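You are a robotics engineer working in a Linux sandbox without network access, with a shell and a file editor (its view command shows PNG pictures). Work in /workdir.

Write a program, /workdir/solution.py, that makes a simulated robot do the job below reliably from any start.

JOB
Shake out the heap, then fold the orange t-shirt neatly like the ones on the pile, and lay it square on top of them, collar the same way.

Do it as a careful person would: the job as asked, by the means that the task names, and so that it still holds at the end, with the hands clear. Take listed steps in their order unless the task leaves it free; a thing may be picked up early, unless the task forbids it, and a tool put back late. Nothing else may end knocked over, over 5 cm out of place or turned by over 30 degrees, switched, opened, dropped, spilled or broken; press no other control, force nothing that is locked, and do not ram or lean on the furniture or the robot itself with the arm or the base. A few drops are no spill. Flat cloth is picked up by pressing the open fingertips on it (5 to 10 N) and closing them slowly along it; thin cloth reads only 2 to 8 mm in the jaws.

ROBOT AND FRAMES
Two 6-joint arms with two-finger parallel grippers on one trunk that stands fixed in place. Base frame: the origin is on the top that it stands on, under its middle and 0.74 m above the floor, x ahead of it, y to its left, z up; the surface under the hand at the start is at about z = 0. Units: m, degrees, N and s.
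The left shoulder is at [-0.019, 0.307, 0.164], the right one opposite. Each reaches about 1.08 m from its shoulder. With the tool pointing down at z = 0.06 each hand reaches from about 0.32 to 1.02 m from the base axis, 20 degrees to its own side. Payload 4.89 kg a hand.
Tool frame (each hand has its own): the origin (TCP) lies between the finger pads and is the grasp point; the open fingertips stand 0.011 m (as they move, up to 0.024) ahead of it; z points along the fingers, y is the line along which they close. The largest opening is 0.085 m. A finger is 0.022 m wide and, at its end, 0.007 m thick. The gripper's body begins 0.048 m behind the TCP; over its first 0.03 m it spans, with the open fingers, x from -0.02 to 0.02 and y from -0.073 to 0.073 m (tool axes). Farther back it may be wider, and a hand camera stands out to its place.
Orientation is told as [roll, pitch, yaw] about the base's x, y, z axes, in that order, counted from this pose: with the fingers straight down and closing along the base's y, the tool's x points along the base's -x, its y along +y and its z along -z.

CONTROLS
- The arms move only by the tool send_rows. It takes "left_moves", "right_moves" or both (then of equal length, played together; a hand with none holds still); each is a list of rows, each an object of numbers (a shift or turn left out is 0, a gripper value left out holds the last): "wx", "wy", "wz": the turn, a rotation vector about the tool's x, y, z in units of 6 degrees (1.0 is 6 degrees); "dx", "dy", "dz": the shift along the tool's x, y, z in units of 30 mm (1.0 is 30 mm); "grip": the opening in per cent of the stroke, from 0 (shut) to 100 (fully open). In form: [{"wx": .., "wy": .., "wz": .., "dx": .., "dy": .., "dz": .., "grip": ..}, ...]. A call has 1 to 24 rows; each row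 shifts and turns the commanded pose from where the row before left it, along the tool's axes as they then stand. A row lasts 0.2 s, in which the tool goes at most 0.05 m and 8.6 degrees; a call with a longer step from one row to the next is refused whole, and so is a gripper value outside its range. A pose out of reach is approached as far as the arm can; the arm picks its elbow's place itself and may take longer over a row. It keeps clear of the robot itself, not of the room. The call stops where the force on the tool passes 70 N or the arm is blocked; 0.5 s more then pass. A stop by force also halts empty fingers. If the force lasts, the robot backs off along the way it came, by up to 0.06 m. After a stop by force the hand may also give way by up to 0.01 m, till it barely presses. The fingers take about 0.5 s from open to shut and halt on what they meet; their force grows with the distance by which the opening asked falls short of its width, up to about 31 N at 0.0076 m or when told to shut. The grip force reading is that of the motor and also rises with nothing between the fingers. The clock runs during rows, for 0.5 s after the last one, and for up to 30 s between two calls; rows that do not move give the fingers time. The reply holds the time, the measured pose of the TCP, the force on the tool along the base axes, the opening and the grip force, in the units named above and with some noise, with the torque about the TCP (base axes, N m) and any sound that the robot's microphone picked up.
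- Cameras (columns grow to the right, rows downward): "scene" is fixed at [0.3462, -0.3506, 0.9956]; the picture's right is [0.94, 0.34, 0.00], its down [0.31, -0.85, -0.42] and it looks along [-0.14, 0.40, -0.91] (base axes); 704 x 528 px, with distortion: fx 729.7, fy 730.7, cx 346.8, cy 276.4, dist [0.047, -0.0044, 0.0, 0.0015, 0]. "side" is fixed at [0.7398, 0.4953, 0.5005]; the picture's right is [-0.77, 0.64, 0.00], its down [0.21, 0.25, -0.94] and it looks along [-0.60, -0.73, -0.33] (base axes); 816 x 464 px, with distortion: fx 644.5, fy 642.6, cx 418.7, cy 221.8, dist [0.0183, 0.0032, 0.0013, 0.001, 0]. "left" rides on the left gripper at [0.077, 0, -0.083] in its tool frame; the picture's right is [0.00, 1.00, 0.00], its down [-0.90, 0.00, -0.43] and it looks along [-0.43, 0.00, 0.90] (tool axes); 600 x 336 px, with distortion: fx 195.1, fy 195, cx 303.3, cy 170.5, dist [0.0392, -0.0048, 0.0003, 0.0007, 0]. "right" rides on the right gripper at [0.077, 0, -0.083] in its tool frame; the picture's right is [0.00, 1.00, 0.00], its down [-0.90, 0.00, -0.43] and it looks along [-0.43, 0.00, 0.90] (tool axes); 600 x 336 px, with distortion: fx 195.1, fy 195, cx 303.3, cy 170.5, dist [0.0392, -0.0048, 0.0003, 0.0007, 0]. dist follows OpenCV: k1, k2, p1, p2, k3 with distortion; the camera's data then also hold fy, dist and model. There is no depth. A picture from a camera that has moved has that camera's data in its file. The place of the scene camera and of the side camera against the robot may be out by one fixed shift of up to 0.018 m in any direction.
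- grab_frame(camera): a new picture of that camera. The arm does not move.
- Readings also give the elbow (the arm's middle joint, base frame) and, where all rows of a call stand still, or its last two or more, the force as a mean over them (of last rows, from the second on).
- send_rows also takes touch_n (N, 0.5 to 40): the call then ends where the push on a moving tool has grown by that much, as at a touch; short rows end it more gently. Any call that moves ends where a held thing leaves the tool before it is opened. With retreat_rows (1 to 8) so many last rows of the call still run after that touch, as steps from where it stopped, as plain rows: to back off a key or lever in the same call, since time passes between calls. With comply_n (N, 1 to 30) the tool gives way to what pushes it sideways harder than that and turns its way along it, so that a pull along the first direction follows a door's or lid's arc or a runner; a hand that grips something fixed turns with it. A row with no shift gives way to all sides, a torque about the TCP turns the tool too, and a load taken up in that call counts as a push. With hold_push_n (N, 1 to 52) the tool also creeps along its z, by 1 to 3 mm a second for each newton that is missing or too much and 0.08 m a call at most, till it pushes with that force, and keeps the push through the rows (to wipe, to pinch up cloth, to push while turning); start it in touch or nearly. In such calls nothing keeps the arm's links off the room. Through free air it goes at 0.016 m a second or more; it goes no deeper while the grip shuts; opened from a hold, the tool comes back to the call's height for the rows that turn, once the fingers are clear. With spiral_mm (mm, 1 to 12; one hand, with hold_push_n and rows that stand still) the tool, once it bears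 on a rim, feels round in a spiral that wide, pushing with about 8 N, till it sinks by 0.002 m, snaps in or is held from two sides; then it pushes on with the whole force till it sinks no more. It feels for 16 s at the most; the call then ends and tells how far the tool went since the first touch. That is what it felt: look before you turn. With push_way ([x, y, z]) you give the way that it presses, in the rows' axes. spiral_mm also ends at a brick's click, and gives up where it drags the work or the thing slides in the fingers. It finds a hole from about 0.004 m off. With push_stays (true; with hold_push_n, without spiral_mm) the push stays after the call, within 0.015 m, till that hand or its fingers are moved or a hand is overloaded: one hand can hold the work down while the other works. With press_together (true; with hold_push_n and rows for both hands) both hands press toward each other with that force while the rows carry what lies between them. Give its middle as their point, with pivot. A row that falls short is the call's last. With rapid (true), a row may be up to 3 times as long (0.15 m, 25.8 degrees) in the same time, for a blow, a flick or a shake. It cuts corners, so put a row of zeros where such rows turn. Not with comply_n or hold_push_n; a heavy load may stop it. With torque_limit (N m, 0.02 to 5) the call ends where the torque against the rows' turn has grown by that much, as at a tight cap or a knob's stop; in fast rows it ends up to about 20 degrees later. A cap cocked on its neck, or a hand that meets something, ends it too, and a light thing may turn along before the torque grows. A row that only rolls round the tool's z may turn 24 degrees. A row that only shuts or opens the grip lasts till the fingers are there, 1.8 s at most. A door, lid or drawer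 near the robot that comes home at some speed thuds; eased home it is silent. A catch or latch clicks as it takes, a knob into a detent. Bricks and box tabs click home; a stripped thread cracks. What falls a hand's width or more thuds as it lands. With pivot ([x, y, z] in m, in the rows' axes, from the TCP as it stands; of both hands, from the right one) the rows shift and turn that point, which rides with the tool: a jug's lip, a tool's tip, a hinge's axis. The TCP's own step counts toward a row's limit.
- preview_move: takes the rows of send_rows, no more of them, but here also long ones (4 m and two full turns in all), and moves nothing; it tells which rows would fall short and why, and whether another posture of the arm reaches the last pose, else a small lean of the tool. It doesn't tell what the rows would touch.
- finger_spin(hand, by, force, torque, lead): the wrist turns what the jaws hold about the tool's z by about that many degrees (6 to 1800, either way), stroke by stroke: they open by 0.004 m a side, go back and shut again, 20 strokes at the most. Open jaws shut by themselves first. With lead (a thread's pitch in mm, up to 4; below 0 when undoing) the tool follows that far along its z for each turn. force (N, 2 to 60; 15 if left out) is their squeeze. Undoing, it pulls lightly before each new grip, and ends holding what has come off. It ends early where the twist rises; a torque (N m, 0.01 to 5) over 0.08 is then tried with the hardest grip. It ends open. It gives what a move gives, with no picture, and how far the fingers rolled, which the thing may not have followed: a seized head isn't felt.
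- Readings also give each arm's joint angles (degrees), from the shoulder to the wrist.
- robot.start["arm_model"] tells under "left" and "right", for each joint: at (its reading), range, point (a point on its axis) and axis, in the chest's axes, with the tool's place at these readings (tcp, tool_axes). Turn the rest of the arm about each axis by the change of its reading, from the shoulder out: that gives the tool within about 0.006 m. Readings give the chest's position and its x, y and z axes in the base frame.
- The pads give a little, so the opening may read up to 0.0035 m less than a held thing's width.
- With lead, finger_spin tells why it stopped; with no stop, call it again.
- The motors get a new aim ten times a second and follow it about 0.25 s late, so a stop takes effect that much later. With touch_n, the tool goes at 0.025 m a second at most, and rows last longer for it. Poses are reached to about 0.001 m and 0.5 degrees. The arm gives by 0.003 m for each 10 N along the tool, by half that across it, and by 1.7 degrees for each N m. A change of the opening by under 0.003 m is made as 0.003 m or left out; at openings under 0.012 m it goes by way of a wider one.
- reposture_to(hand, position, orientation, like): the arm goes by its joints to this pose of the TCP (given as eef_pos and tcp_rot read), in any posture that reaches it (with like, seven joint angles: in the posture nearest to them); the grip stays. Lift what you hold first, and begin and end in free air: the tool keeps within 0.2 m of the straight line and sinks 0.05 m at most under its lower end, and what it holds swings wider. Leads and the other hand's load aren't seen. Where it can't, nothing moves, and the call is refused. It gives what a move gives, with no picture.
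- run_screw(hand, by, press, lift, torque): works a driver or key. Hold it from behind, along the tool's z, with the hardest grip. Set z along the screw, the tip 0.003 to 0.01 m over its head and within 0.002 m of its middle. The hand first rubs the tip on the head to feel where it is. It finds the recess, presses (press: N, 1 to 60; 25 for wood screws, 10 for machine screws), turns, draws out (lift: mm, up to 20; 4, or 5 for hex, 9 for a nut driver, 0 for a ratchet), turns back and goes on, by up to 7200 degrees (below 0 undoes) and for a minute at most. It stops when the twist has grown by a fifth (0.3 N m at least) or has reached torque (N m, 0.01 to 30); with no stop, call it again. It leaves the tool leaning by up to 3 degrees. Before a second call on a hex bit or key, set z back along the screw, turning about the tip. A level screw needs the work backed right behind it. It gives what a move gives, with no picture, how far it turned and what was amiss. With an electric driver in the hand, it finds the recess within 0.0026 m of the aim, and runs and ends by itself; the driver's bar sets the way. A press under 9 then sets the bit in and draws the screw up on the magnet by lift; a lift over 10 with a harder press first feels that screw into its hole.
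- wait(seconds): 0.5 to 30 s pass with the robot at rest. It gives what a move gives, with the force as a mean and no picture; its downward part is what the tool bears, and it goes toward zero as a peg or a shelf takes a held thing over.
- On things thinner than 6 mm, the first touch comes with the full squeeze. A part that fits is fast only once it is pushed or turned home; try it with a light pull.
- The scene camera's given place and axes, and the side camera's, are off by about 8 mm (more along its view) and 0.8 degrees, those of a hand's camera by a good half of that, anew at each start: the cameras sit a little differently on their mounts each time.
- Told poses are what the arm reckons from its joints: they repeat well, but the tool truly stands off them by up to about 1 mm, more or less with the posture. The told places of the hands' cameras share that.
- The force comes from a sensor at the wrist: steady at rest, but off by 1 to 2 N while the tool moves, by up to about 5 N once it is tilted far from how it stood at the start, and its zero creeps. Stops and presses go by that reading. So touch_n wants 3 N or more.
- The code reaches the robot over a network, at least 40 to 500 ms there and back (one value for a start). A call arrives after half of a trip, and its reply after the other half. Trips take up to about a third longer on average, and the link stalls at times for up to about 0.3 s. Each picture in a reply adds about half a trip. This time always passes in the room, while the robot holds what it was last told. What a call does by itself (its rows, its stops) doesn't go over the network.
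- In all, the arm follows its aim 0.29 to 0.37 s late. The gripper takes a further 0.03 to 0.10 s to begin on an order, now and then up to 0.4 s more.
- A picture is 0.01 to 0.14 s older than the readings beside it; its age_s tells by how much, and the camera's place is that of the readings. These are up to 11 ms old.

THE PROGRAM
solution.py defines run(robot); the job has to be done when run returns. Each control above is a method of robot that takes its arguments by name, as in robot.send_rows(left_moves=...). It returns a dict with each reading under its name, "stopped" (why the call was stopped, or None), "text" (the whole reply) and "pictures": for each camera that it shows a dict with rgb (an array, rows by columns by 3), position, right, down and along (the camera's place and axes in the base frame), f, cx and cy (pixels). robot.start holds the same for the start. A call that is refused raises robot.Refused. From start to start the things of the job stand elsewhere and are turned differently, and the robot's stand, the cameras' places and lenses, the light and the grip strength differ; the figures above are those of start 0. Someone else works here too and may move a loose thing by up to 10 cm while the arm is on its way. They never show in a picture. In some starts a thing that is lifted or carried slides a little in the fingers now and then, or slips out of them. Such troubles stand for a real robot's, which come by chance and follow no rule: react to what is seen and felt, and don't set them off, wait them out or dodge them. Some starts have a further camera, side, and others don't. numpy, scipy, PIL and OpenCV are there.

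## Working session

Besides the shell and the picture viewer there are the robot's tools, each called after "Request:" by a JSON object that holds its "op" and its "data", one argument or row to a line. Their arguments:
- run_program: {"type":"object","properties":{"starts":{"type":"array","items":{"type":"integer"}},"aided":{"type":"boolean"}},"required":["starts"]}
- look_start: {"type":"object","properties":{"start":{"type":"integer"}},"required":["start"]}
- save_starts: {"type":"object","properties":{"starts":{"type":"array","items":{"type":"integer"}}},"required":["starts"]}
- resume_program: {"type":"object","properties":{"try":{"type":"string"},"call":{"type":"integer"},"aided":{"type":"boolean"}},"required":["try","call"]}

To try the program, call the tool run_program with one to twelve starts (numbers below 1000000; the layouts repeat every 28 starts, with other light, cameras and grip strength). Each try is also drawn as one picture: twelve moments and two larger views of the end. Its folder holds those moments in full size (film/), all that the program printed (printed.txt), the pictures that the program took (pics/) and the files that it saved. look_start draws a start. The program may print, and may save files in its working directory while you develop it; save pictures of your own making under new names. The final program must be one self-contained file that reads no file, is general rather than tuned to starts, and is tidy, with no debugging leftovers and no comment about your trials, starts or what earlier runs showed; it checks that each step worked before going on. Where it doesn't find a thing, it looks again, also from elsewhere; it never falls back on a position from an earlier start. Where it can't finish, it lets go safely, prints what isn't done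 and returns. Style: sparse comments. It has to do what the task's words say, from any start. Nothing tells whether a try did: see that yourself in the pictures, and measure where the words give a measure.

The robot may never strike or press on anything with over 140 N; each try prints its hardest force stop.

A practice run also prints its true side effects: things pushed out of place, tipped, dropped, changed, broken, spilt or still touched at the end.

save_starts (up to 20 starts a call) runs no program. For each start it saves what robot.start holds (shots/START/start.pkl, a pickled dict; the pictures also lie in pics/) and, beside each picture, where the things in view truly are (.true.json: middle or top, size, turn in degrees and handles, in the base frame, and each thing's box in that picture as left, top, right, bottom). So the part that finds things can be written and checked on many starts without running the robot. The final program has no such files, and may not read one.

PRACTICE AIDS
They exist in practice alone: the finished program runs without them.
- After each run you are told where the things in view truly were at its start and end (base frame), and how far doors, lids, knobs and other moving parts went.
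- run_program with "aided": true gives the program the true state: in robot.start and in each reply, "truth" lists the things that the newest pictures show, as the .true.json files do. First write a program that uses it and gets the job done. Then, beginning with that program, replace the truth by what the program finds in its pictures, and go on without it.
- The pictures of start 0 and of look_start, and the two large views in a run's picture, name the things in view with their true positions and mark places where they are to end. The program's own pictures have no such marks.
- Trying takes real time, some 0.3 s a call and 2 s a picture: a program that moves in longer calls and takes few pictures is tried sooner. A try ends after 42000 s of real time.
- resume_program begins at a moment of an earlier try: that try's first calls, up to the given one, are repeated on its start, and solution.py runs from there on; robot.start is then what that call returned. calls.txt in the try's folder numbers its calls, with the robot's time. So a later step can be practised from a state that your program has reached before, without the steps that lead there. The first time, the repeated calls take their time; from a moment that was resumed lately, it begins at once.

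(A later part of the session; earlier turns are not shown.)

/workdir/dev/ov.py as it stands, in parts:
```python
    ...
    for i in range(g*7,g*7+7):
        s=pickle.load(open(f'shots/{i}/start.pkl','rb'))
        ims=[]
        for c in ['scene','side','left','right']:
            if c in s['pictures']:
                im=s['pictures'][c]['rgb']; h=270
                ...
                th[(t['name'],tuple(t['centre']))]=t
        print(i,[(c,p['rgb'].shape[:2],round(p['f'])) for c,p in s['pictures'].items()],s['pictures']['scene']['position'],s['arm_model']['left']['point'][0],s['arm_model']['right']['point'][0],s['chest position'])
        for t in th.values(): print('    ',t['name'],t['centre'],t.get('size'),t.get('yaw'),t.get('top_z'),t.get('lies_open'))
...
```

View /workdir/v/ov0.jpg

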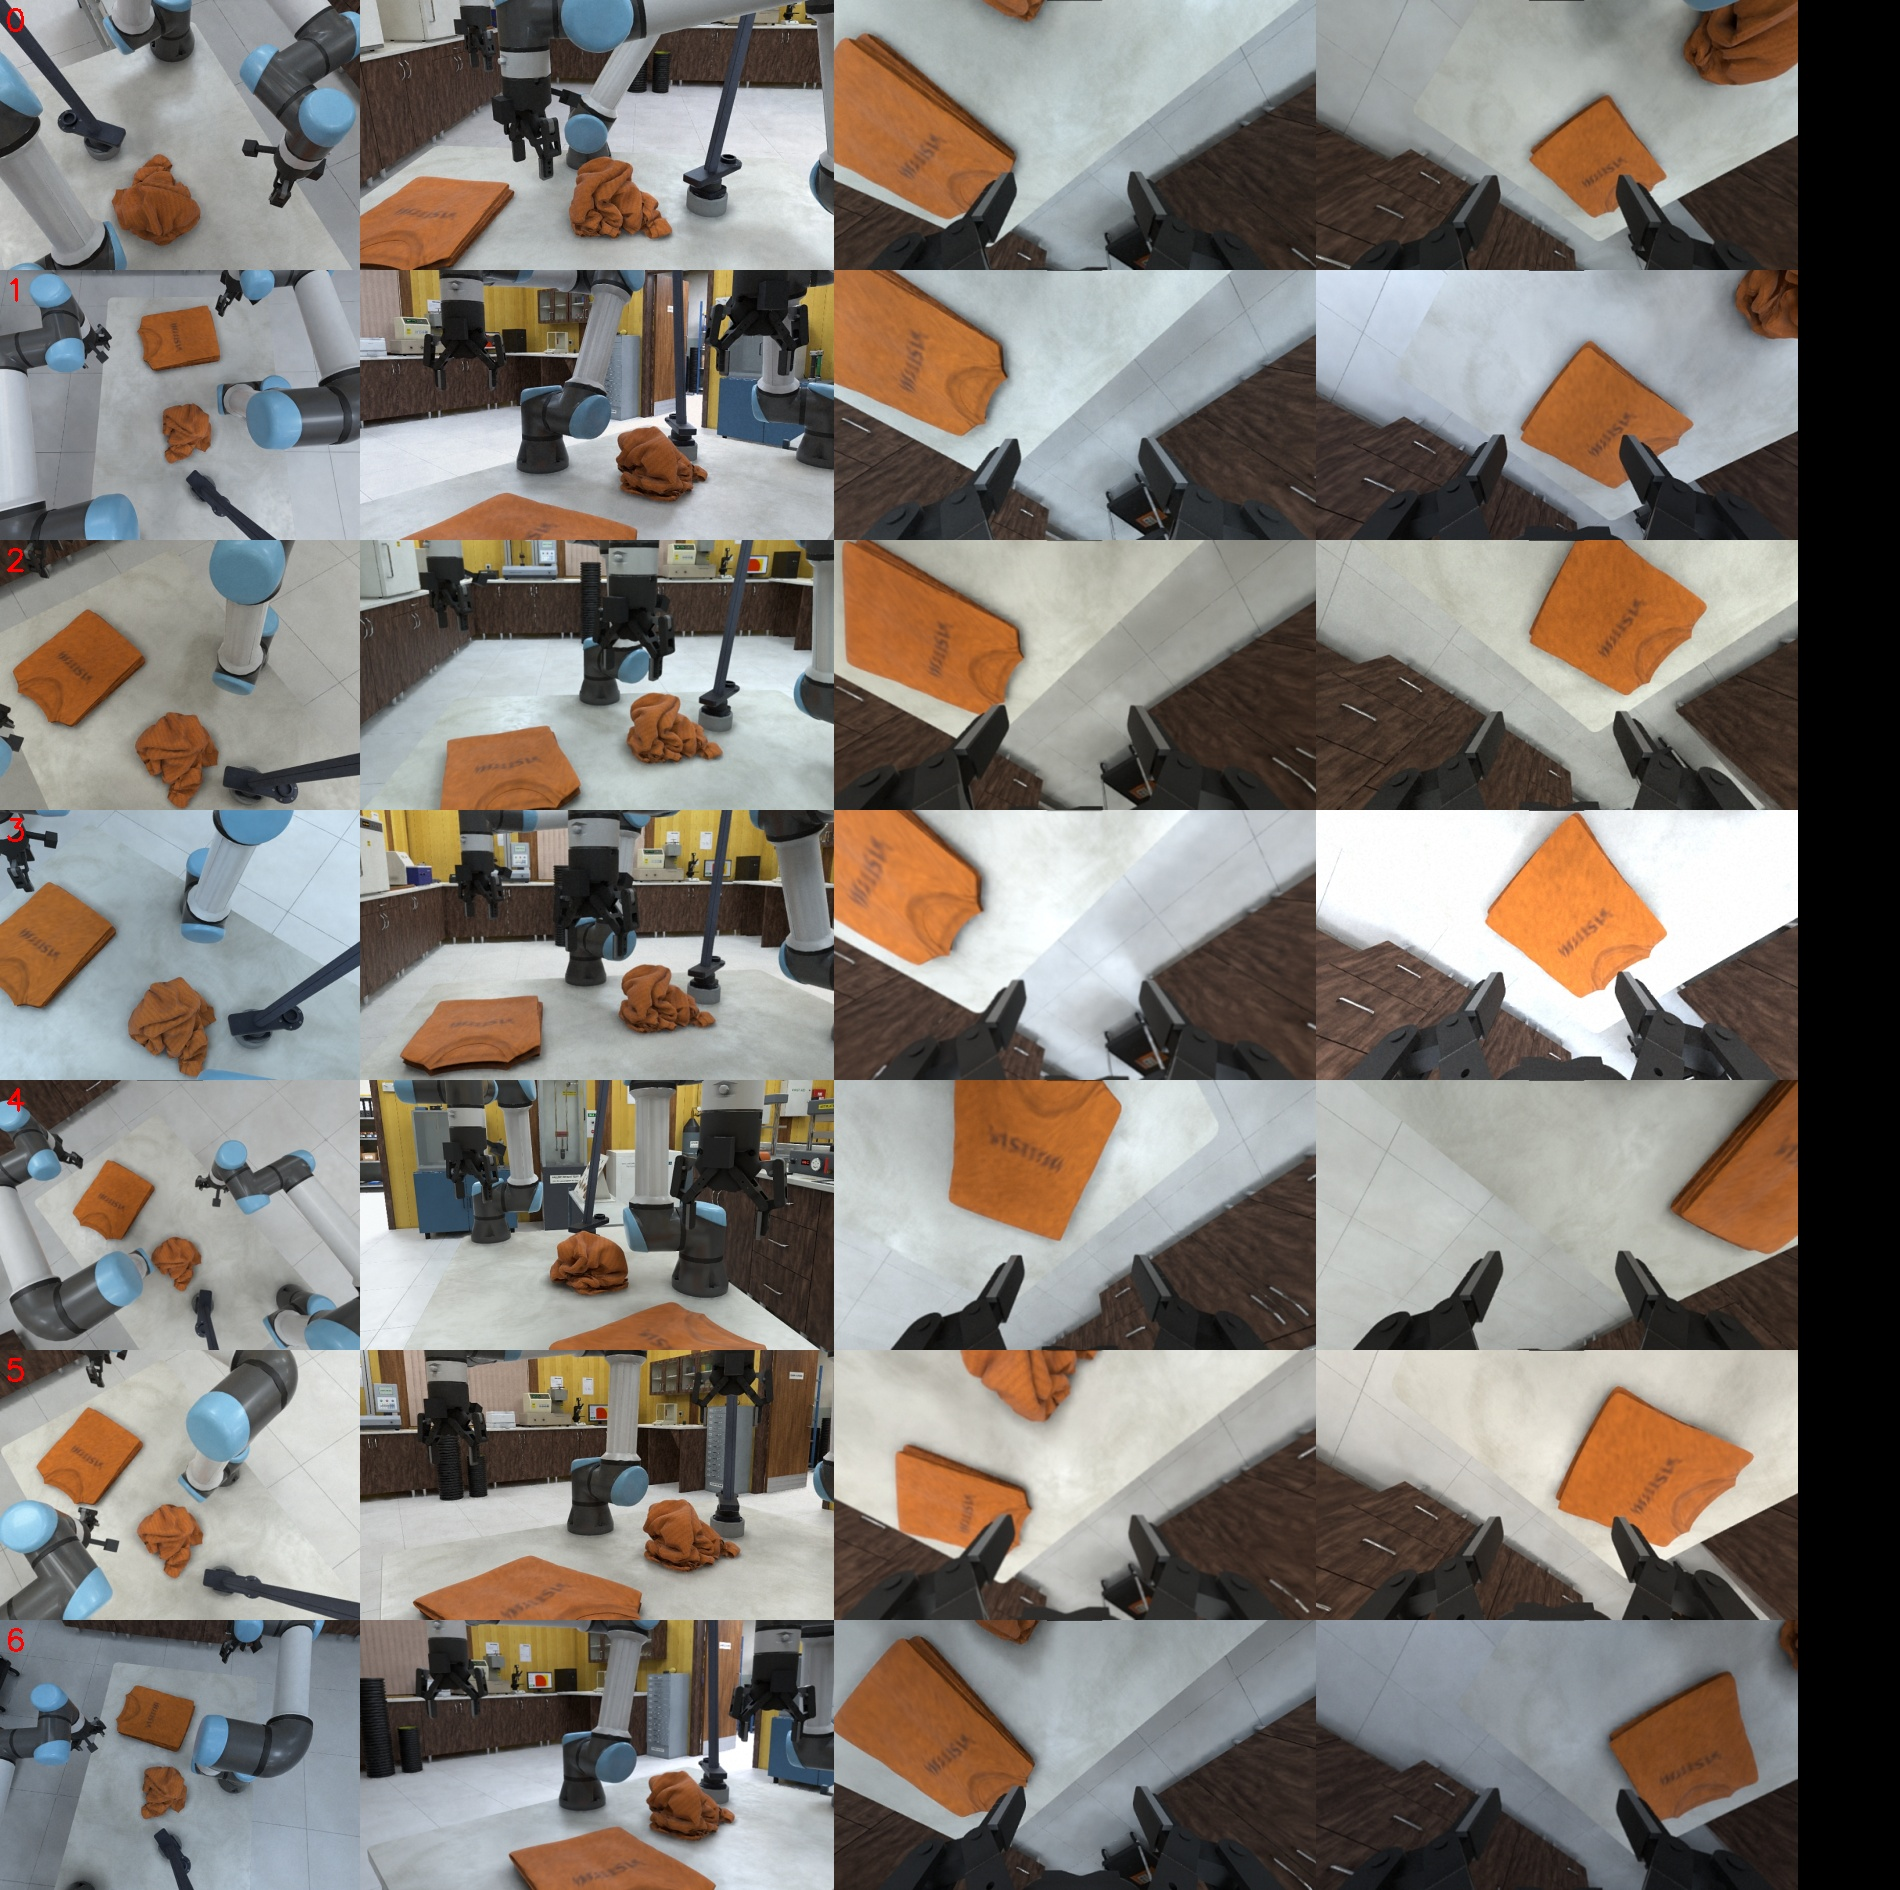

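View /workdir/v/ov3.jpg

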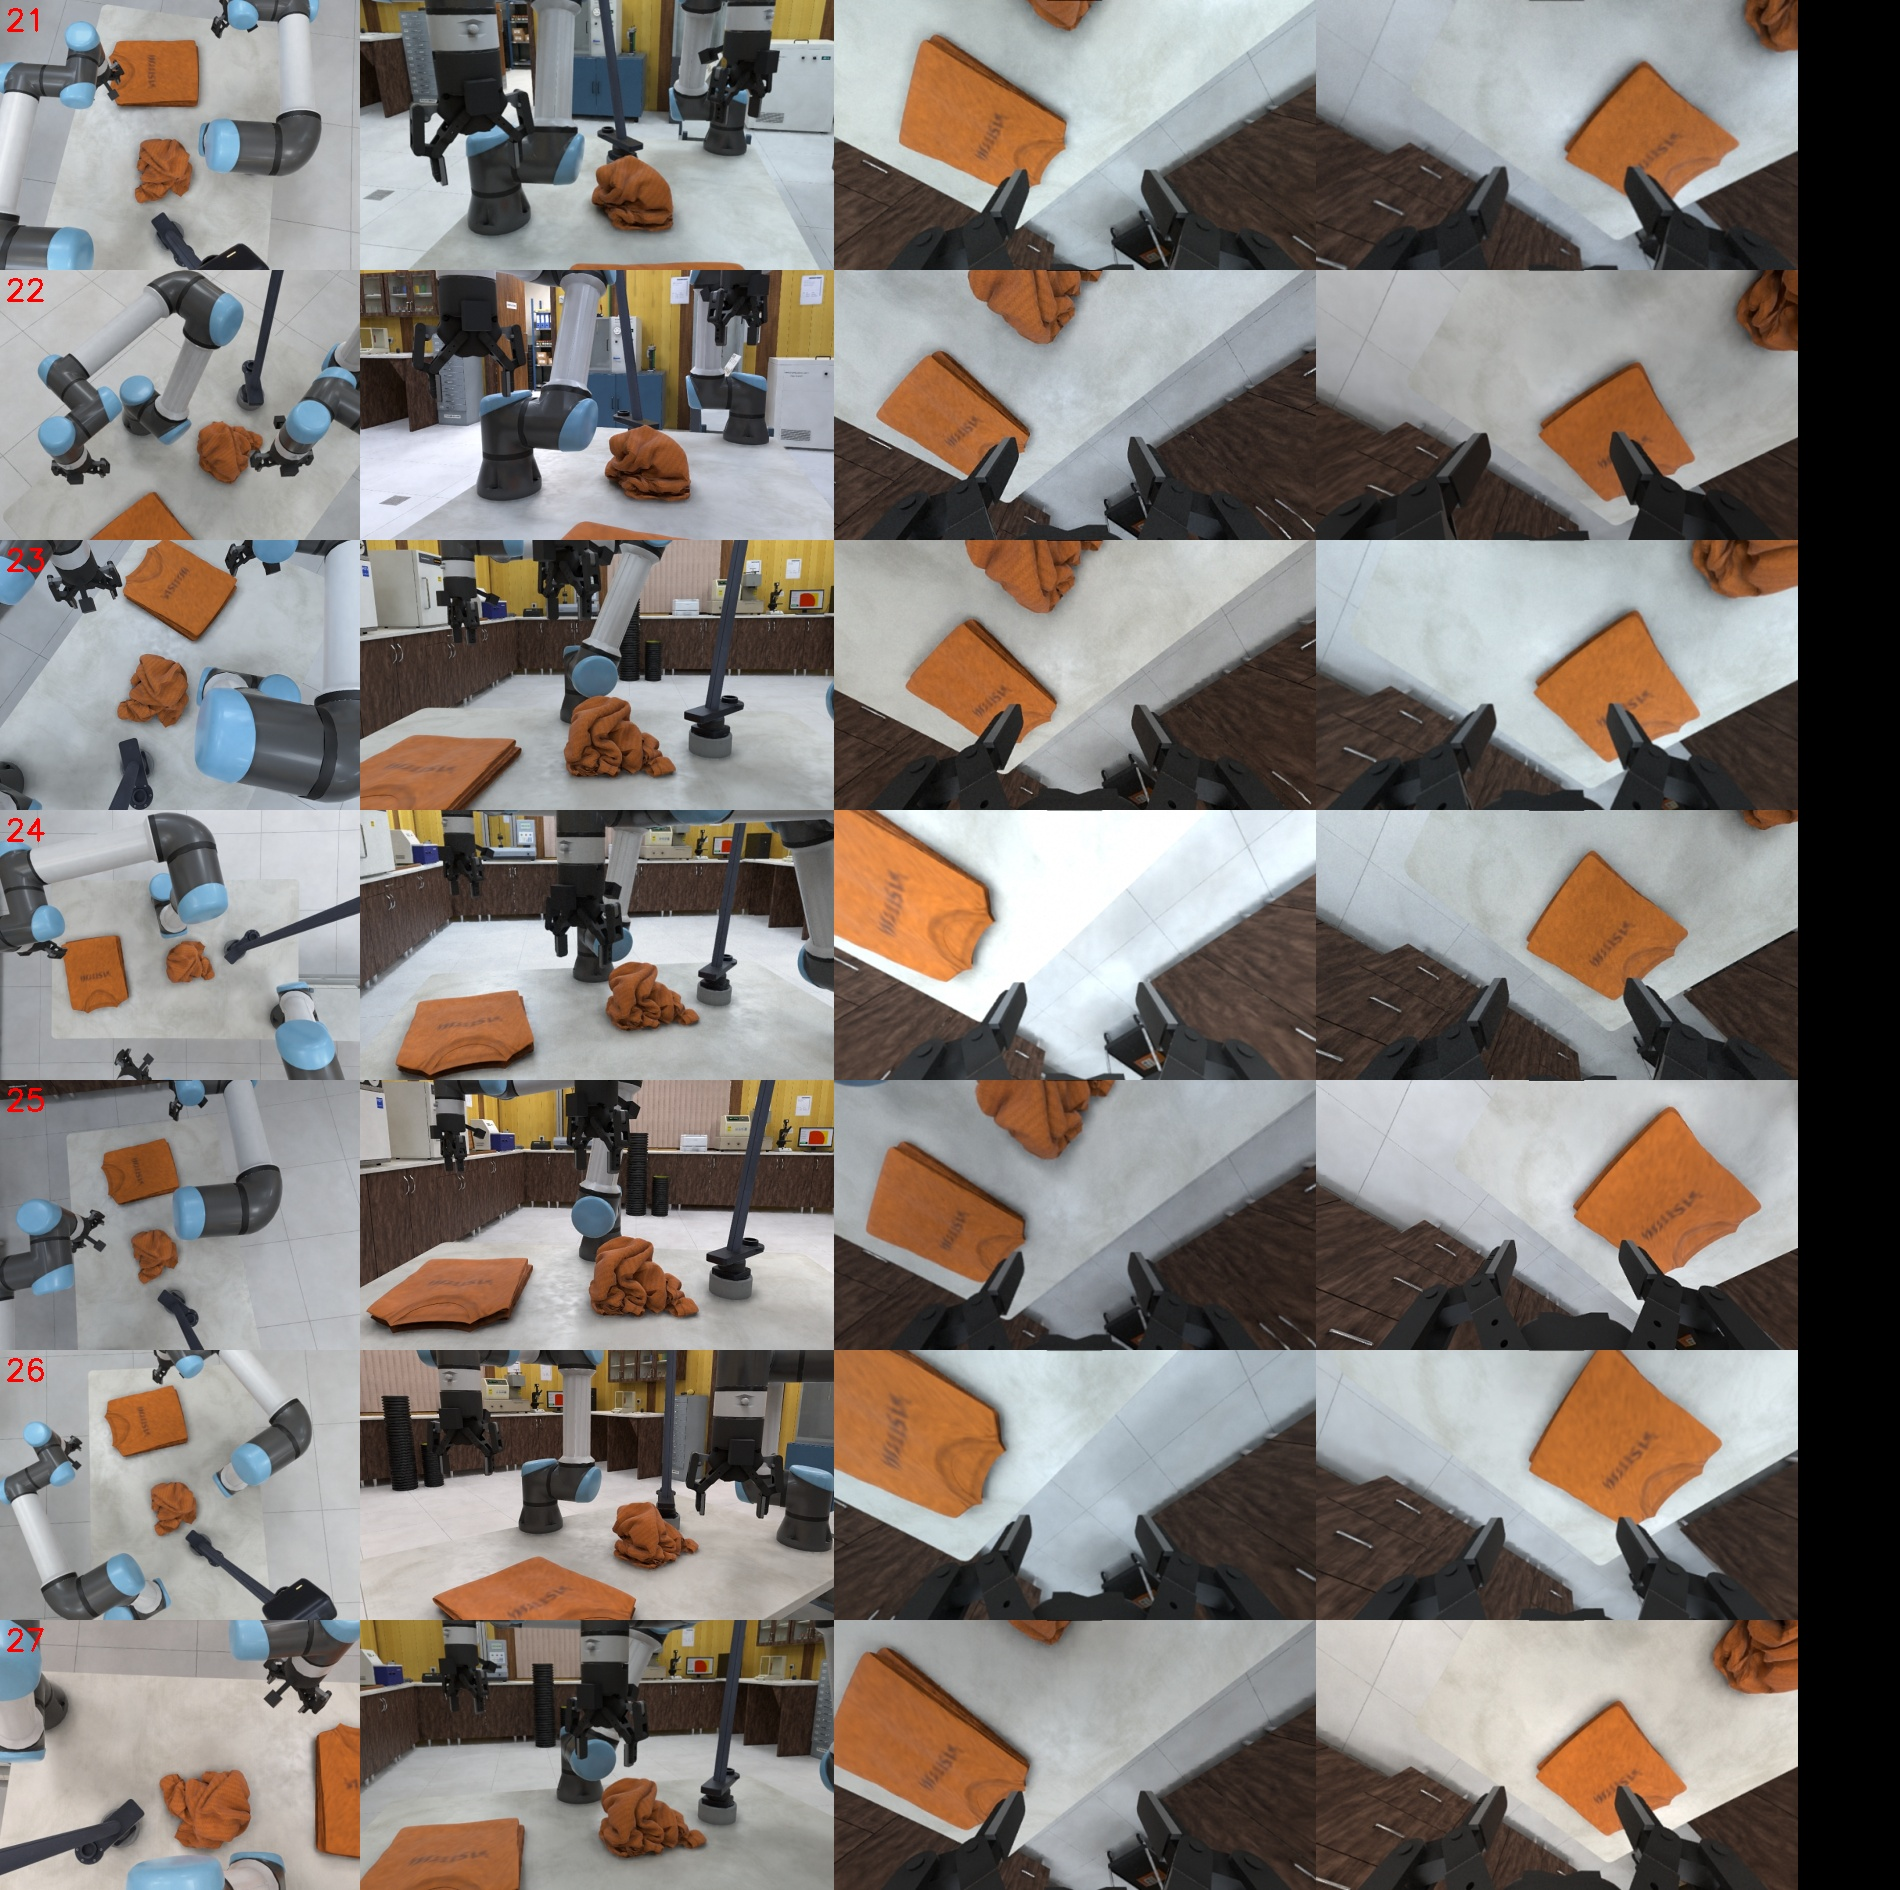

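```bash
cd /workdir; cat > dev/u.py <<'E'
import pickle,json,numpy as np,cv2,glob,os
def project(p,P):
    P=np.asarray(P,float); d=P-np.asarray(p['position'])
    z=d@np.asarray(p['along']); zz=np.where(z>1e-3,z,1e-3)
    x=d@np.asarray(p['right'])/zz; y=d@np.asarray(p['down'])/zz
    k1,k2,p1,p2,k3=p['dist']; r2=x*x+y*y
    ok=(z>1e-3)&(r2<4.0)
    f=1+k1*r2+k2*r2*r2+k3*r2**3
    u=(x*f+2*p1*x*y+p2*(r2+2*x*x))*p['f']+p['cx']; v=(y*f+p1*(r2+2*y*y)+2*p2*x*y)*p['fy']+p['cy']
    return np.where(ok,u,-1e4),np.where(ok,v,-1e4)
def ortho(p,x0=-0.6,x1=1.1,y0=-1.0,y1=1.0,res=0.003,z=0):
    xs=np.arange(x1,x0,-res); ys=np.arange(y1,y0,-res)
    X,Y=np.meshgrid(xs,ys,indexing='ij')
    u,v=project(p,np.stack([X,Y,X*0+z],-1))
    return cv2.remap(p['rgb'],u.astype('f4'),v.astype('f4'),cv2.INTER_LINEAR)
def grid(im,x0=-0.6,x1=1.1,y0=-1.0,y1=1.0,res=0.003):
    im=im.copy()
    for x in np.arange(-1,1.3,.2):
        r=int((x1-x)/res); cv2.line(im,(0,r),(im.shape[1],r),(0,200,0),1); cv2.putText(im,'%.1f'%x,(2,r-2),0,.4,(255,255,0))
    for y in np.arange(-1.2,1.3,.2):
        c=int((y1-y)/res); cv2.line(im,(c,0),(c,im.shape[0]),(0,200,0),1); cv2.putText(im,'%.1f'%y,(c+2,12),0,.4,(255,255,0))
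    return im
def loadpic(f):
    p=json.load(open(f[:-4]+'.json')); p['rgb']=cv2.imread(f)[...,::-1].copy()
    for k in ['position','right','down','along','dist']: p[k]=np.array(p[k],float)
    return p
def save(f,im): cv2.imwrite(f,im[...,::-1])
def tile(ims,n):
    h=max(i.shape[0] for i in ims); w=max(i.shape[1] for i in ims)
    o=np.zeros((h*((len(ims)+n-1)//n),w*n,3),np.uint8)
    for k,i in enumerate(ims): o[k//n*h:k//n*h+i.shape[0],k%n*w:k%n*w+i.shape[1]]=i
    return o
E
cat > dev/o1.py <<'E'
from u import *
ims=[]
for i in [24,26,4,1,25,12]:
    s=pickle.load(open(f'shots/{i}/start.pkl','rb'))
    im=grid(ortho(s['pictures']['scene'])); cv2.putText(im,str(i),(30,50),0,1,(255,0,0),2); ims.append(im)
save('v/a.jpg',tile(ims,3))
E
python3 dev/o1.py; for i in $(seq 0 27); do python3 -c "
import json
for c in ['scene','side','left','right']:
  t=[t for t in json.load(open('shots/$i/pics/000_%s.true.json'%c))['things'] if t['name'].startswith('orange')]
  if t: print($i,t[0]['own_corners'],t[0]['neck']); break"; done
```

```text
0 [[0.28, -0.051, 0.004], [0.225, -0.144, 0.002], [0.188, 0.022, 0.012], [0.311, -0.116, 0.001]] [0.12, -0.178, 0.005]
1 [[0.28, -0.051, 0.004], [0.225, -0.144, 0.002], [0.188, 0.022, 0.012], [0.311, -0.116, 0.001]] [0.12, -0.178, 0.005]
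2 [[0.28, 0.02, 0.004], [0.225, -0.073, 0.002], [0.188, 0.093, 0.012], [0.311, -0.046, 0.001]] [0.12, -0.108, 0.005]
3 [[0.28, 0.02, 0.004], [0.225, -0.073, 0.002], [0.188, 0.093, 0.012], [0.311, -0.046, 0.001]] [0.12, -0.108, 0.005]
4 [[0.122, 0.21, 0.004], [0.215, 0.155, 0.002], [0.048, 0.117, 0.012], [0.187, 0.24, 0.001]] [0.249, 0.049, 0.005]
5 [[0.28, -0.051, 0.004], [0.225, -0.144, 0.002], [0.188, 0.022, 0.012], [0.311, -0.116, 0.001]] [0.12, -0.178, 0.005]
6 [[0.28, -0.051, 0.004], [0.225, -0.144, 0.002], [0.188, 0.022, 0.012], [0.311, -0.116, 0.001]] [0.12, -0.178, 0.005]
7 [[0.28, -0.051, 0.004], [0.225, -0.144, 0.002], [0.188, 0.022, 0.012], [0.311, -0.116, 0.001]] [0.12, -0.178, 0.005]
8 [[0.28, -0.051, 0.004], [0.225, -0.144, 0.002], [0.188, 0.022, 0.012], [0.311, -0.116, 0.001]] [0.12, -0.178, 0.005]
9 [[0.28, -0.051, 0.004], [0.225, -0.144, 0.002], [0.188, 0.022, 0.012], [0.311, -0.116, 0.001]] [0.12, -0.178, 0.005]
10 [[0.28, 0.02, 0.004], [0.225, -0.073, 0.002], [0.188, 0.093, 0.012], [0.311, -0.046, 0.001]] [0.12, -0.108, 0.005]
11 [[0.28, -0.051, 0.004], [0.225, -0.144, 0.002], [0.188, 0.022, 0.012], [0.311, -0.116, 0.001]] [0.12, -0.178, 0.005]
12 [[0.28, -0.051, 0.004], [0.225, -0.144, 0.002], [0.188, 0.022, 0.012], [0.311, -0.116, 0.001]] [0.12, -0.178, 0.005]
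13 [[0.28, -0.051, 0.004], [0.225, -0.144, 0.002], [0.188, 0.022, 0.012], [0.311, -0.116, 0.001]] [0.12, -0.178, 0.005]
14 [[0.28, -0.051, 0.004], [0.225, -0.144, 0.002], [0.188, 0.022, 0.012], [0.311, -0.116, 0.001]] [0.12, -0.178, 0.005]
15 [[0.28, 0.02, 0.004], [0.225, -0.073, 0.002], [0.188, 0.093, 0.012], [0.311, -0.046, 0.001]] [0.12, -0.108, 0.005]
16 [[0.28, -0.051, 0.004], [0.225, -0.144, 0.002], [0.188, 0.022, 0.012], [0.311, -0.116, 0.001]] [0.12, -0.178, 0.005]
17 [[0.28, -0.051, 0.004], [0.225, -0.144, 0.002], [0.188, 0.022, 0.012], [0.311, -0.116, 0.001]] [0.12, -0.178, 0.005]
18 [[0.28, -0.051, 0.004], [0.225, -0.144, 0.002], [0.188, 0.022, 0.012], [0.311, -0.116, 0.001]] [0.12, -0.178, 0.005]
19 [[0.28, -0.051, 0.004], [0.225, -0.144, 0.002], [0.188, 0.022, 0.012], [0.311, -0.116, 0.001]] [0.12, -0.178, 0.005]
20 [[0.28, -0.051, 0.004], [0.225, -0.144, 0.002], [0.188, 0.022, 0.012], [0.311, -0.116, 0.001]] [0.12, -0.178, 0.005]
21 [[0.28, -0.051, 0.004], [0.225, -0.144, 0.002], [0.188, 0.022, 0.012], [0.311, -0.116, 0.001]] [0.12, -0.178, 0.005]
22 [[0.28, -0.051, 0.004], [0.225, -0.144, 0.002], [0.188, 0.022, 0.012], [0.311, -0.116, 0.001]] [0.12, -0.178, 0.005]
23 [[0.28, -0.051, 0.004], [0.225, -0.144, 0.002], [0.188, 0.022, 0.012], [0.311, -0.116, 0.001]] [0.12, -0.178, 0.005]
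24 [[0.28, -0.051, 0.004], [0.225, -0.144, 0.002], [0.188, 0.022, 0.012], [0.311, -0.116, 0.001]] [0.12, -0.178, 0.005]
25 [[0.28, -0.051, 0.004], [0.225, -0.144, 0.002], [0.188, 0.022, 0.012], [0.311, -0.116, 0.001]] [0.12, -0.178, 0.005]
26 [[0.28, 0.02, 0.004], [0.225, -0.073, 0.002], [0.188, 0.093, 0.012], [0.311, -0.046, 0.001]] [0.12, -0.108, 0.005]
27 [[0.28, -0.051, 0.004], [0.225, -0.144, 0.002], [0.188, 0.022, 0.012], [0.311, -0.116, 0.001]] [0.12, -0.178, 0.005]
```

View /workdir/v/a.jpg

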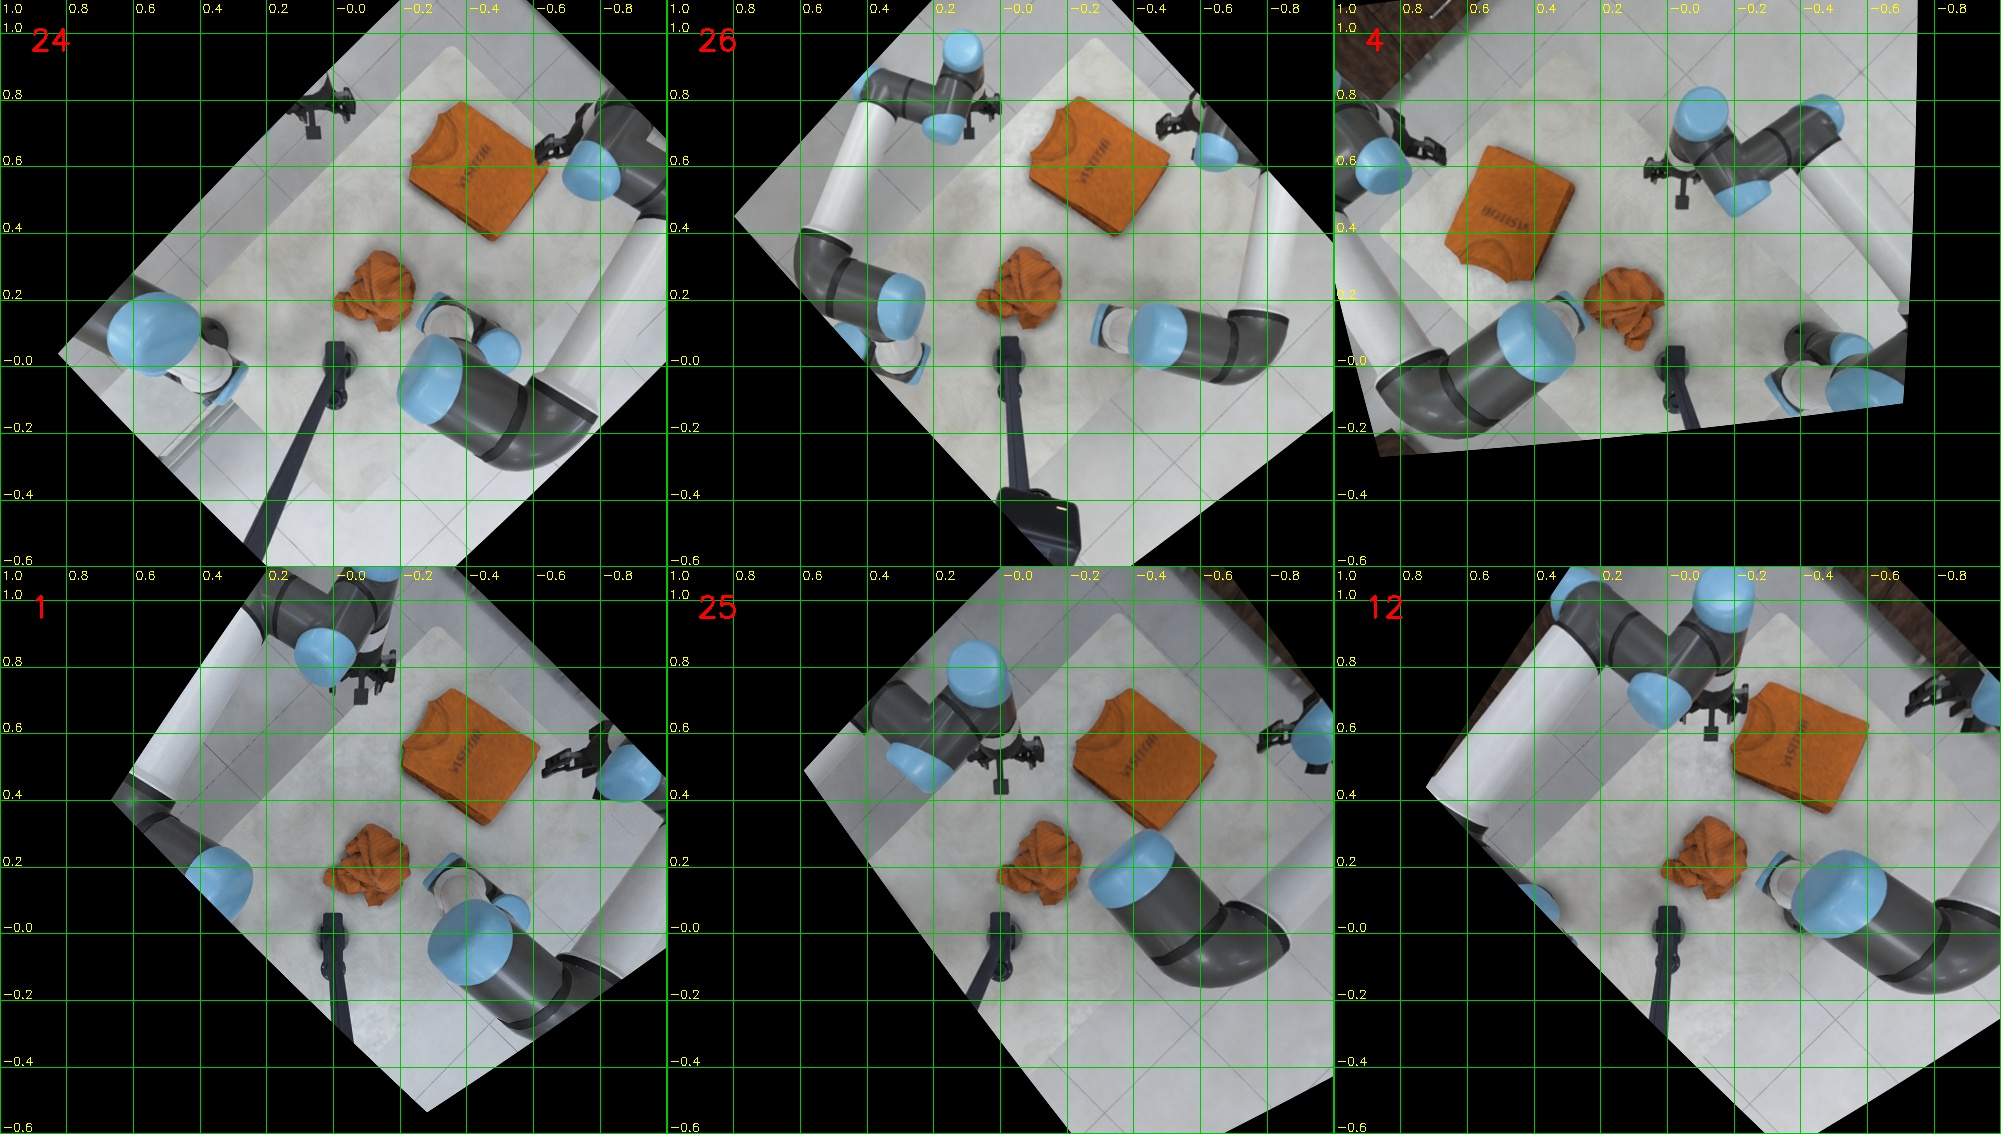

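```bash
cd /workdir; which gcc g++ cc clang rustc go tcc; python3 -c "
import pkgutil; print([m.name for m in pkgutil.iter_modules() if 'site' in str(m.module_finder)])"
cat > dev/lib0.py <<'E'
import time, pickle
import numpy as np, cv2
from scipy.spatial.transform import Rotation as Rot
R0=np.diag([-1.,1,-1])
HANDS=('left','right')
def rpy(r,p,y): return Rot.from_euler('xyz',[r,p,y],degrees=True).as_matrix()@R0
def down(yaw): return rpy(0,0,yaw)
class Bot:
    def __init__(s,robot):
        s.r=robot; s.s=robot.start; s.t0=time.time(); s.n=0
    def pose(s,h): return np.array(s.s[h+'_eef_pos'],float), rpy(*s.s[h+'_tcp_rot'])
    def log(s,tag=''):
        q=s.s
        print('%-10s t=%.1f real=%.0f'%(tag,q['time_s'],time.time()-s.t0),q.get('stopped'),*['| %s %s %s F%s o%.4f'%(h[0],np.round(q[h+'_eef_pos'],3),np.round(q[h+'_tcp_rot']),q[h+'_wrist_force'],q[h+'_opening']) for h in HANDS],flush=True)
        ex=[l for l in q['text'].split('\n') if not l.startswith(('time_s','left_','right_','chest'))]
        if ex: print('      ',ex)
    def truth(s):
        for t in s.s.get('truth') or []:
            if isinstance(t,dict) and t['name'].startswith('orange'): print('   truth',t)
    def play(s,tr,tag='',**kw):
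        n=max(len(v) for v in tr.values())
        for i in range(0,n,24):
            a={}
            for h,v in tr.items():
                v=list(v)+[v[-1]]*(n-len(v))
                p,R=s.pose(h); rows=[]
                for q in v[i:i+24]:
                    d=R.T@(q[0]-p)/.03; w=Rot.from_matrix(R.T@q[1]).as_rotvec(degrees=True)/6
                    row=dict(dx=d[0],dy=d[1],dz=d[2],wx=w[0],wy=w[1],wz=w[2])
                    if len(q)>2 and q[2] is not None: row['grip']=q[2]
                    rows.append({k:float(x) for k,x in row.items()}); p,R=q[0],q[1]
                a[h+'_moves']=rows
            s.s=s.r.send_rows(**a,**kw); s.log(tag)
            if s.s['stopped']: return False
        return True
    def line(s,a,b,n,grip=None):
        w=Rot.from_matrix(a[1].T@b[1]).as_rotvec()
        return [(a[0]+(np.array(b[0])-a[0])*k/n,a[1]@Rot.from_rotvec(w*k/n).as_matrix(),grip) for k in range(1,n+1)]
    def go(s,step=.045,tag='go',kw={},**g):
        n=1; G={}
        for h,v in g.items():
            a=s.pose(h); b=(a[0] if v[0] is None else np.array(v[0],float), a[1] if len(v)<2 or v[1] is None else v[1]); G[h]=(a,b,v[2] if len(v)>2 else None)
            n=max(n,int(np.ceil(np.linalg.norm(b[0]-a[0])/step)),int(np.ceil(Rot.from_matrix(a[1].T@b[1]).magnitude()/np.radians(8))))
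        return s.play({h:s.line(a,b,n,gr) for h,(a,b,gr) in G.items()},tag,**kw)
    def grip(s,**g):
        s.s=s.r.send_rows(**{h+'_moves':[{'grip':v}] for h,v in g.items()}); s.log('grip')
    def pic(s,*cams):
        o=[]
        for c in cams:
            s.s=s.r.grab_frame(camera=c); o.append(s.s['pictures'][c])
        s.log('pic'); s.truth()
        return o
E
cat > dev/e1.py <<'E'
def run(robot):
    b=Bot(robot)
    print([a for a in dir(robot) if not a.startswith('_')], robot.start['truth'])
    b.go(left=([.24,-.11,.25],down(0)))
    print(b.s.keys(), list(b.s['pictures']))
    b.go(left=([.24,-.11,.07],down(0)))
    b.grip(left=0)
    b.go(left=([.3,-.05,.5],down(0)))
    b.pic('scene','side')
    b.go(left=([.5,.2,.7],down(0)),right=([.45,-.35,.35],rpy(50,0,0)))
    b.pic('scene','side','right','left')
E
cat dev/lib0.py dev/e1.py > solution.py
```

```text
['OpenGL', 'PIL', 'absl', 'etils', 'fsspec', 'glfw', 'importlib_resources', 'mujoco', 'numpy', 'scipy', 'typing_extensions', 'zipp']
which: no gcc in (/usr/local/sbin:/usr/local/bin:/usr/sbin:/usr/bin:/sbin:/bin)
which: no g++ in (/usr/local/sbin:/usr/local/bin:/usr/sbin:/usr/bin:/sbin:/bin)
which: no cc in (/usr/local/sbin:/usr/local/bin:/usr/sbin:/usr/bin:/sbin:/bin)
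which: no clang in (/usr/local/sbin:/usr/local/bin:/usr/sbin:/usr/bin:/sbin:/bin)
which: no rustc in (/usr/local/sbin:/usr/local/bin:/usr/sbin:/usr/bin:/sbin:/bin)
which: no go in (/usr/local/sbin:/usr/local/bin:/usr/sbin:/usr/bin:/sbin:/bin)
which: no tcc in (/usr/local/sbin:/usr/local/bin:/usr/sbin:/usr/bin:/sbin:/bin)
```

Request:
{"op": "run_program", "data": {
  "starts": [1],
  "aided": true
}}

```text
start 1: the program crashed; ended at 13 s after 6 calls; force stops 0; side effects: visitor tee is still touched; picture: runs/004_start1/film.png
truly, at the start (base frame, m): orange t-shirt middle [0.22, -0.123, 0.044], its own corners (two of the hem, then the upper outer ends) [[0.28, -0.051, 0.004], [0.225, -0.144, 0.002], [0.188, 0.022, 0.012], [0.311, -0.116, 0.001]], the middle of its top edge [0.12, -0.178, 0.005], 12% lying open; folded orange t-shirt middle [0.548, -0.406, 0.029], turned -34.0 degrees; folded orange t-shirt middle [0.541, -0.397, 0.009], turned -37.0 degrees
truly, at the end (base frame, m): orange t-shirt middle [0.312, -0.058, 0.348], its own corners (two of the hem, then the upper outer ends) [[0.321, 0.031, 0.313], [0.321, -0.044, 0.358], [0.252, -0.012, 0.177], [0.385, -0.038, 0.165]], the middle of its top edge [0.322, -0.118, 0.159], 9% lying open; folded orange t-shirt middle [0.548, -0.406, 0.029], turned -34.0 degrees; folded orange t-shirt middle [0.541, -0.397, 0.009], turned -37.0 degrees
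0.12, 'neck': [0.12, -0.178, 0.005]}, {'name': 'folded orange t-shirt', 'centre': [0.548, -0.406, 0.029], 'size': [0.286, 0.372, 0.02], 'yaw': -34.0, 'tilt': 0, 'foot_top_z': [0.02, 0.039]}, {'name': 'folded orange t-shirt', 'centre': [0.541, -0.397, 0.009], 'size': [0.286, 0.372, 0.02], 'yaw': -37.0, 'tilt': 0, 'foot_top_z': [-0.004, 0.022]}]
go         t=2.6 real=2 None | l [ 0.24 -0.11  0.25] [ 0. -0.  0.] F[-0.1, -0.1, 0.4] o0.0852 | r [ 0.391 -0.524  0.274] [0. 0. 0.] F[-0.1, 0.1, -0.1] o0.0852
       ["left joints allow a turn about the tool's z of: [230.0, -110.0]"]
dict_keys(['stopped', 'text', 'time_s', 'left_eef_pos', 'left_tcp_rot', 'left_wrist_force', 'left_ft_torque', 'left_opening', 'left_gripper_force', 'left_joint angles', 'left_elbow', 'right_eef_pos', 'right_tcp_rot', 'right_wrist_force', 'right_ft_torque', 'right_opening', 'right_gripper_force', 'right_joint angles', 'right_elbow', "left joints allow a turn about the tool's z of", 'chest position', 'chest axes', 'truth', 'pictures']) []
go         t=4.7 real=11 None | l [ 0.24  -0.111  0.07 ] [0. 0. 0.] F[0.3, -0.1, 0.6] o0.0852 | r [ 0.391 -0.524  0.274] [0. 0. 0.] F[-0.1, -0.3, -0.2] o0.0852
       ["left joints allow a turn about the tool's z of: [230.0, -110.0]"]
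grip       t=7.9 real=66 None | l [ 0.239 -0.111  0.071] [-0.  0.  0.] F[0.3, -0.8, 0.9] o0.0096 | r [ 0.391 -0.525  0.274] [0. 0. 0.] F[-0.1, -0.1, -0.1] o0.0852
       ["left joints allow a turn about the tool's z of: [230.0, -110.0]"]
go         t=11.0 real=121 None | l [ 0.299 -0.051  0.5  ] [0. 0. 0.] F[0.1, -0.3, -1.5] o0.0096 | r [ 0.391 -0.524  0.274] [0. 0. 0.] F[0.0, 0.1, 0.1] o0.0852
       ["left joints allow a turn about the tool's z of: [220.0, -120.0]"]
Traceback (most recent call last):
  File "solution.py", line 61, in run
    b.pic('scene','side')
    ~~~~~^^^^^^^^^^^^^^^^
  File "solution.py", line 51, in pic
    s.log('pic'); s.truth()
    ~~~~~^^^^^^^
  File "solution.py", line 14, in log
    print('%-10s t=%.1f real=%.0f'%(tag,q['time_s'],time.time()-s.t0),q.get('stopped'),*['| %s %s %s F%s o%.4f'%(h[0],np.round(q[h+'_eef_pos'],3),np.round(q[h+'_tcp_rot']),q[h+'_wrist_force'],q[h+'_opening']) for h in HANDS],flush=True)
                                        ~^^^^^^^^^^
KeyError: 'time_s'
```

```bash
cd /workdir; ls -R runs/004_start1; cat runs/004_start1/calls.txt | cut -c1-300; python3 -c "import mujoco; print(mujoco.__version__)"; lscpu | head -20
```

```text
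runs/004_start1:
calls.txt
film
film.png
pics
printed.txt
solution.py

runs/004_start1/film:
00_0s.png
01_0s.png
02_8s.png
03_8s.png
04_8s.png
05_8s.png
06_11s.png
07_11s.png
08_11s.png
09_11s.png
10_13s.png
11_13s.png

runs/004_start1/pics:
000_left.json
000_left.png
000_right.json
000_right.png
000_scene.json
000_scene.png
000_side.json
000_side.png
006_scene.json
006_scene.png
007_side.json
007_side.png
1 2.6 s send_rows
2 4.7 s send_rows
3 7.9 s send_rows
4 11.0 s send_rows
5 11.5 s grab_frame
6 12.2 s grab_frame
3.10.0bash: lscpu: command not found
```

View /workdir/runs/004_start1/film.png

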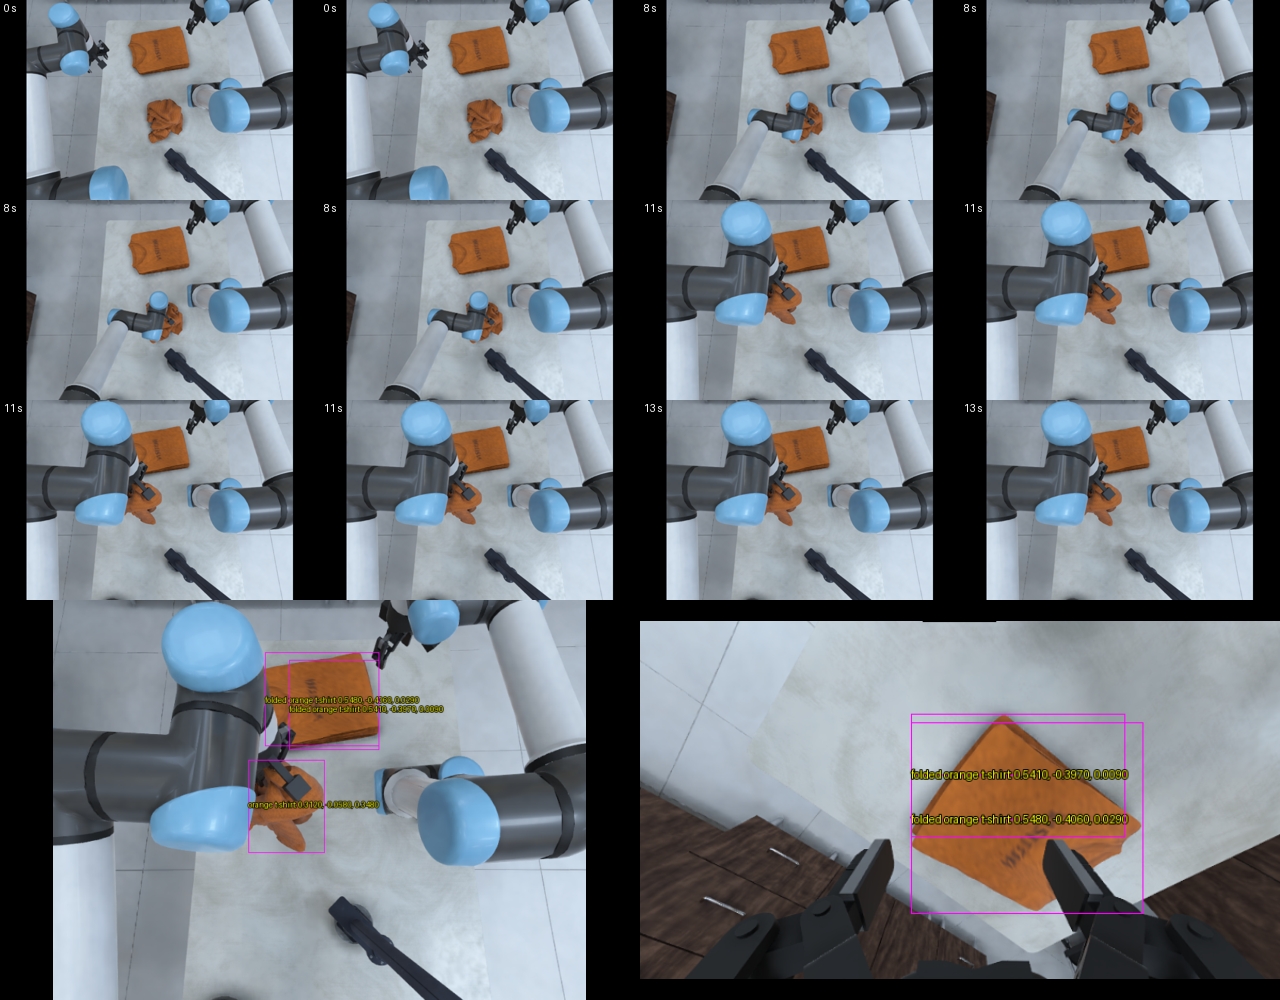

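View /workdir/runs/004_start1/pics/007_side.png

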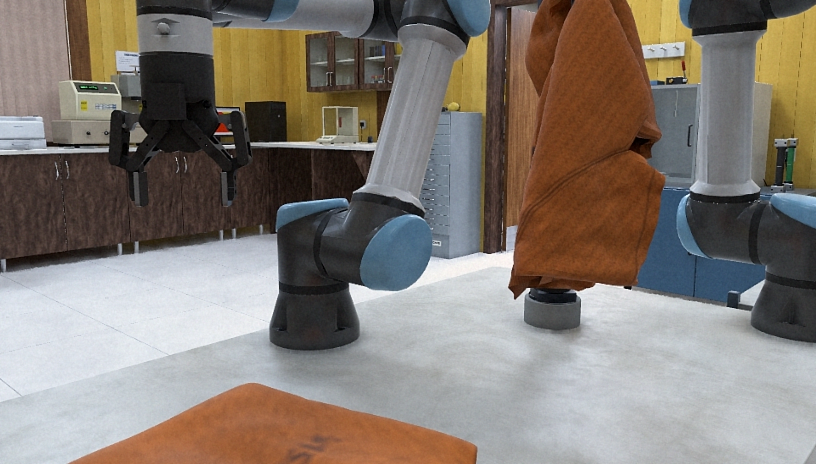

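```bash
cd /workdir; cat > dev/o2.py <<'E'
from u import *
ims=[]
for i,c in [(26,'scene'),(21,'scene'),(22,'scene'),(0,'side'),(3,'side'),(4,'side')]:
    s=pickle.load(open(f'shots/{i}/start.pkl','rb')); p=s['pictures'][c]; im=p['rgb'].copy()
    for z in np.arange(0,1.01,.1):
        for x,col in [(0,(0,255,0)),(-.1,(255,0,0)),(-.2,(255,255,0))]:
            u,v=project(p,[x,0,z]); cv2.circle(im,(int(u),int(v)),3,col,-1)
            if x==0: cv2.putText(im,'%.1f'%z,(int(u)+3,int(v)),0,.4,col)
    ims.append(im)
save('v/a.jpg',tile(ims,3))
E
python3 dev/o2.py
```

```text
(no output)
```

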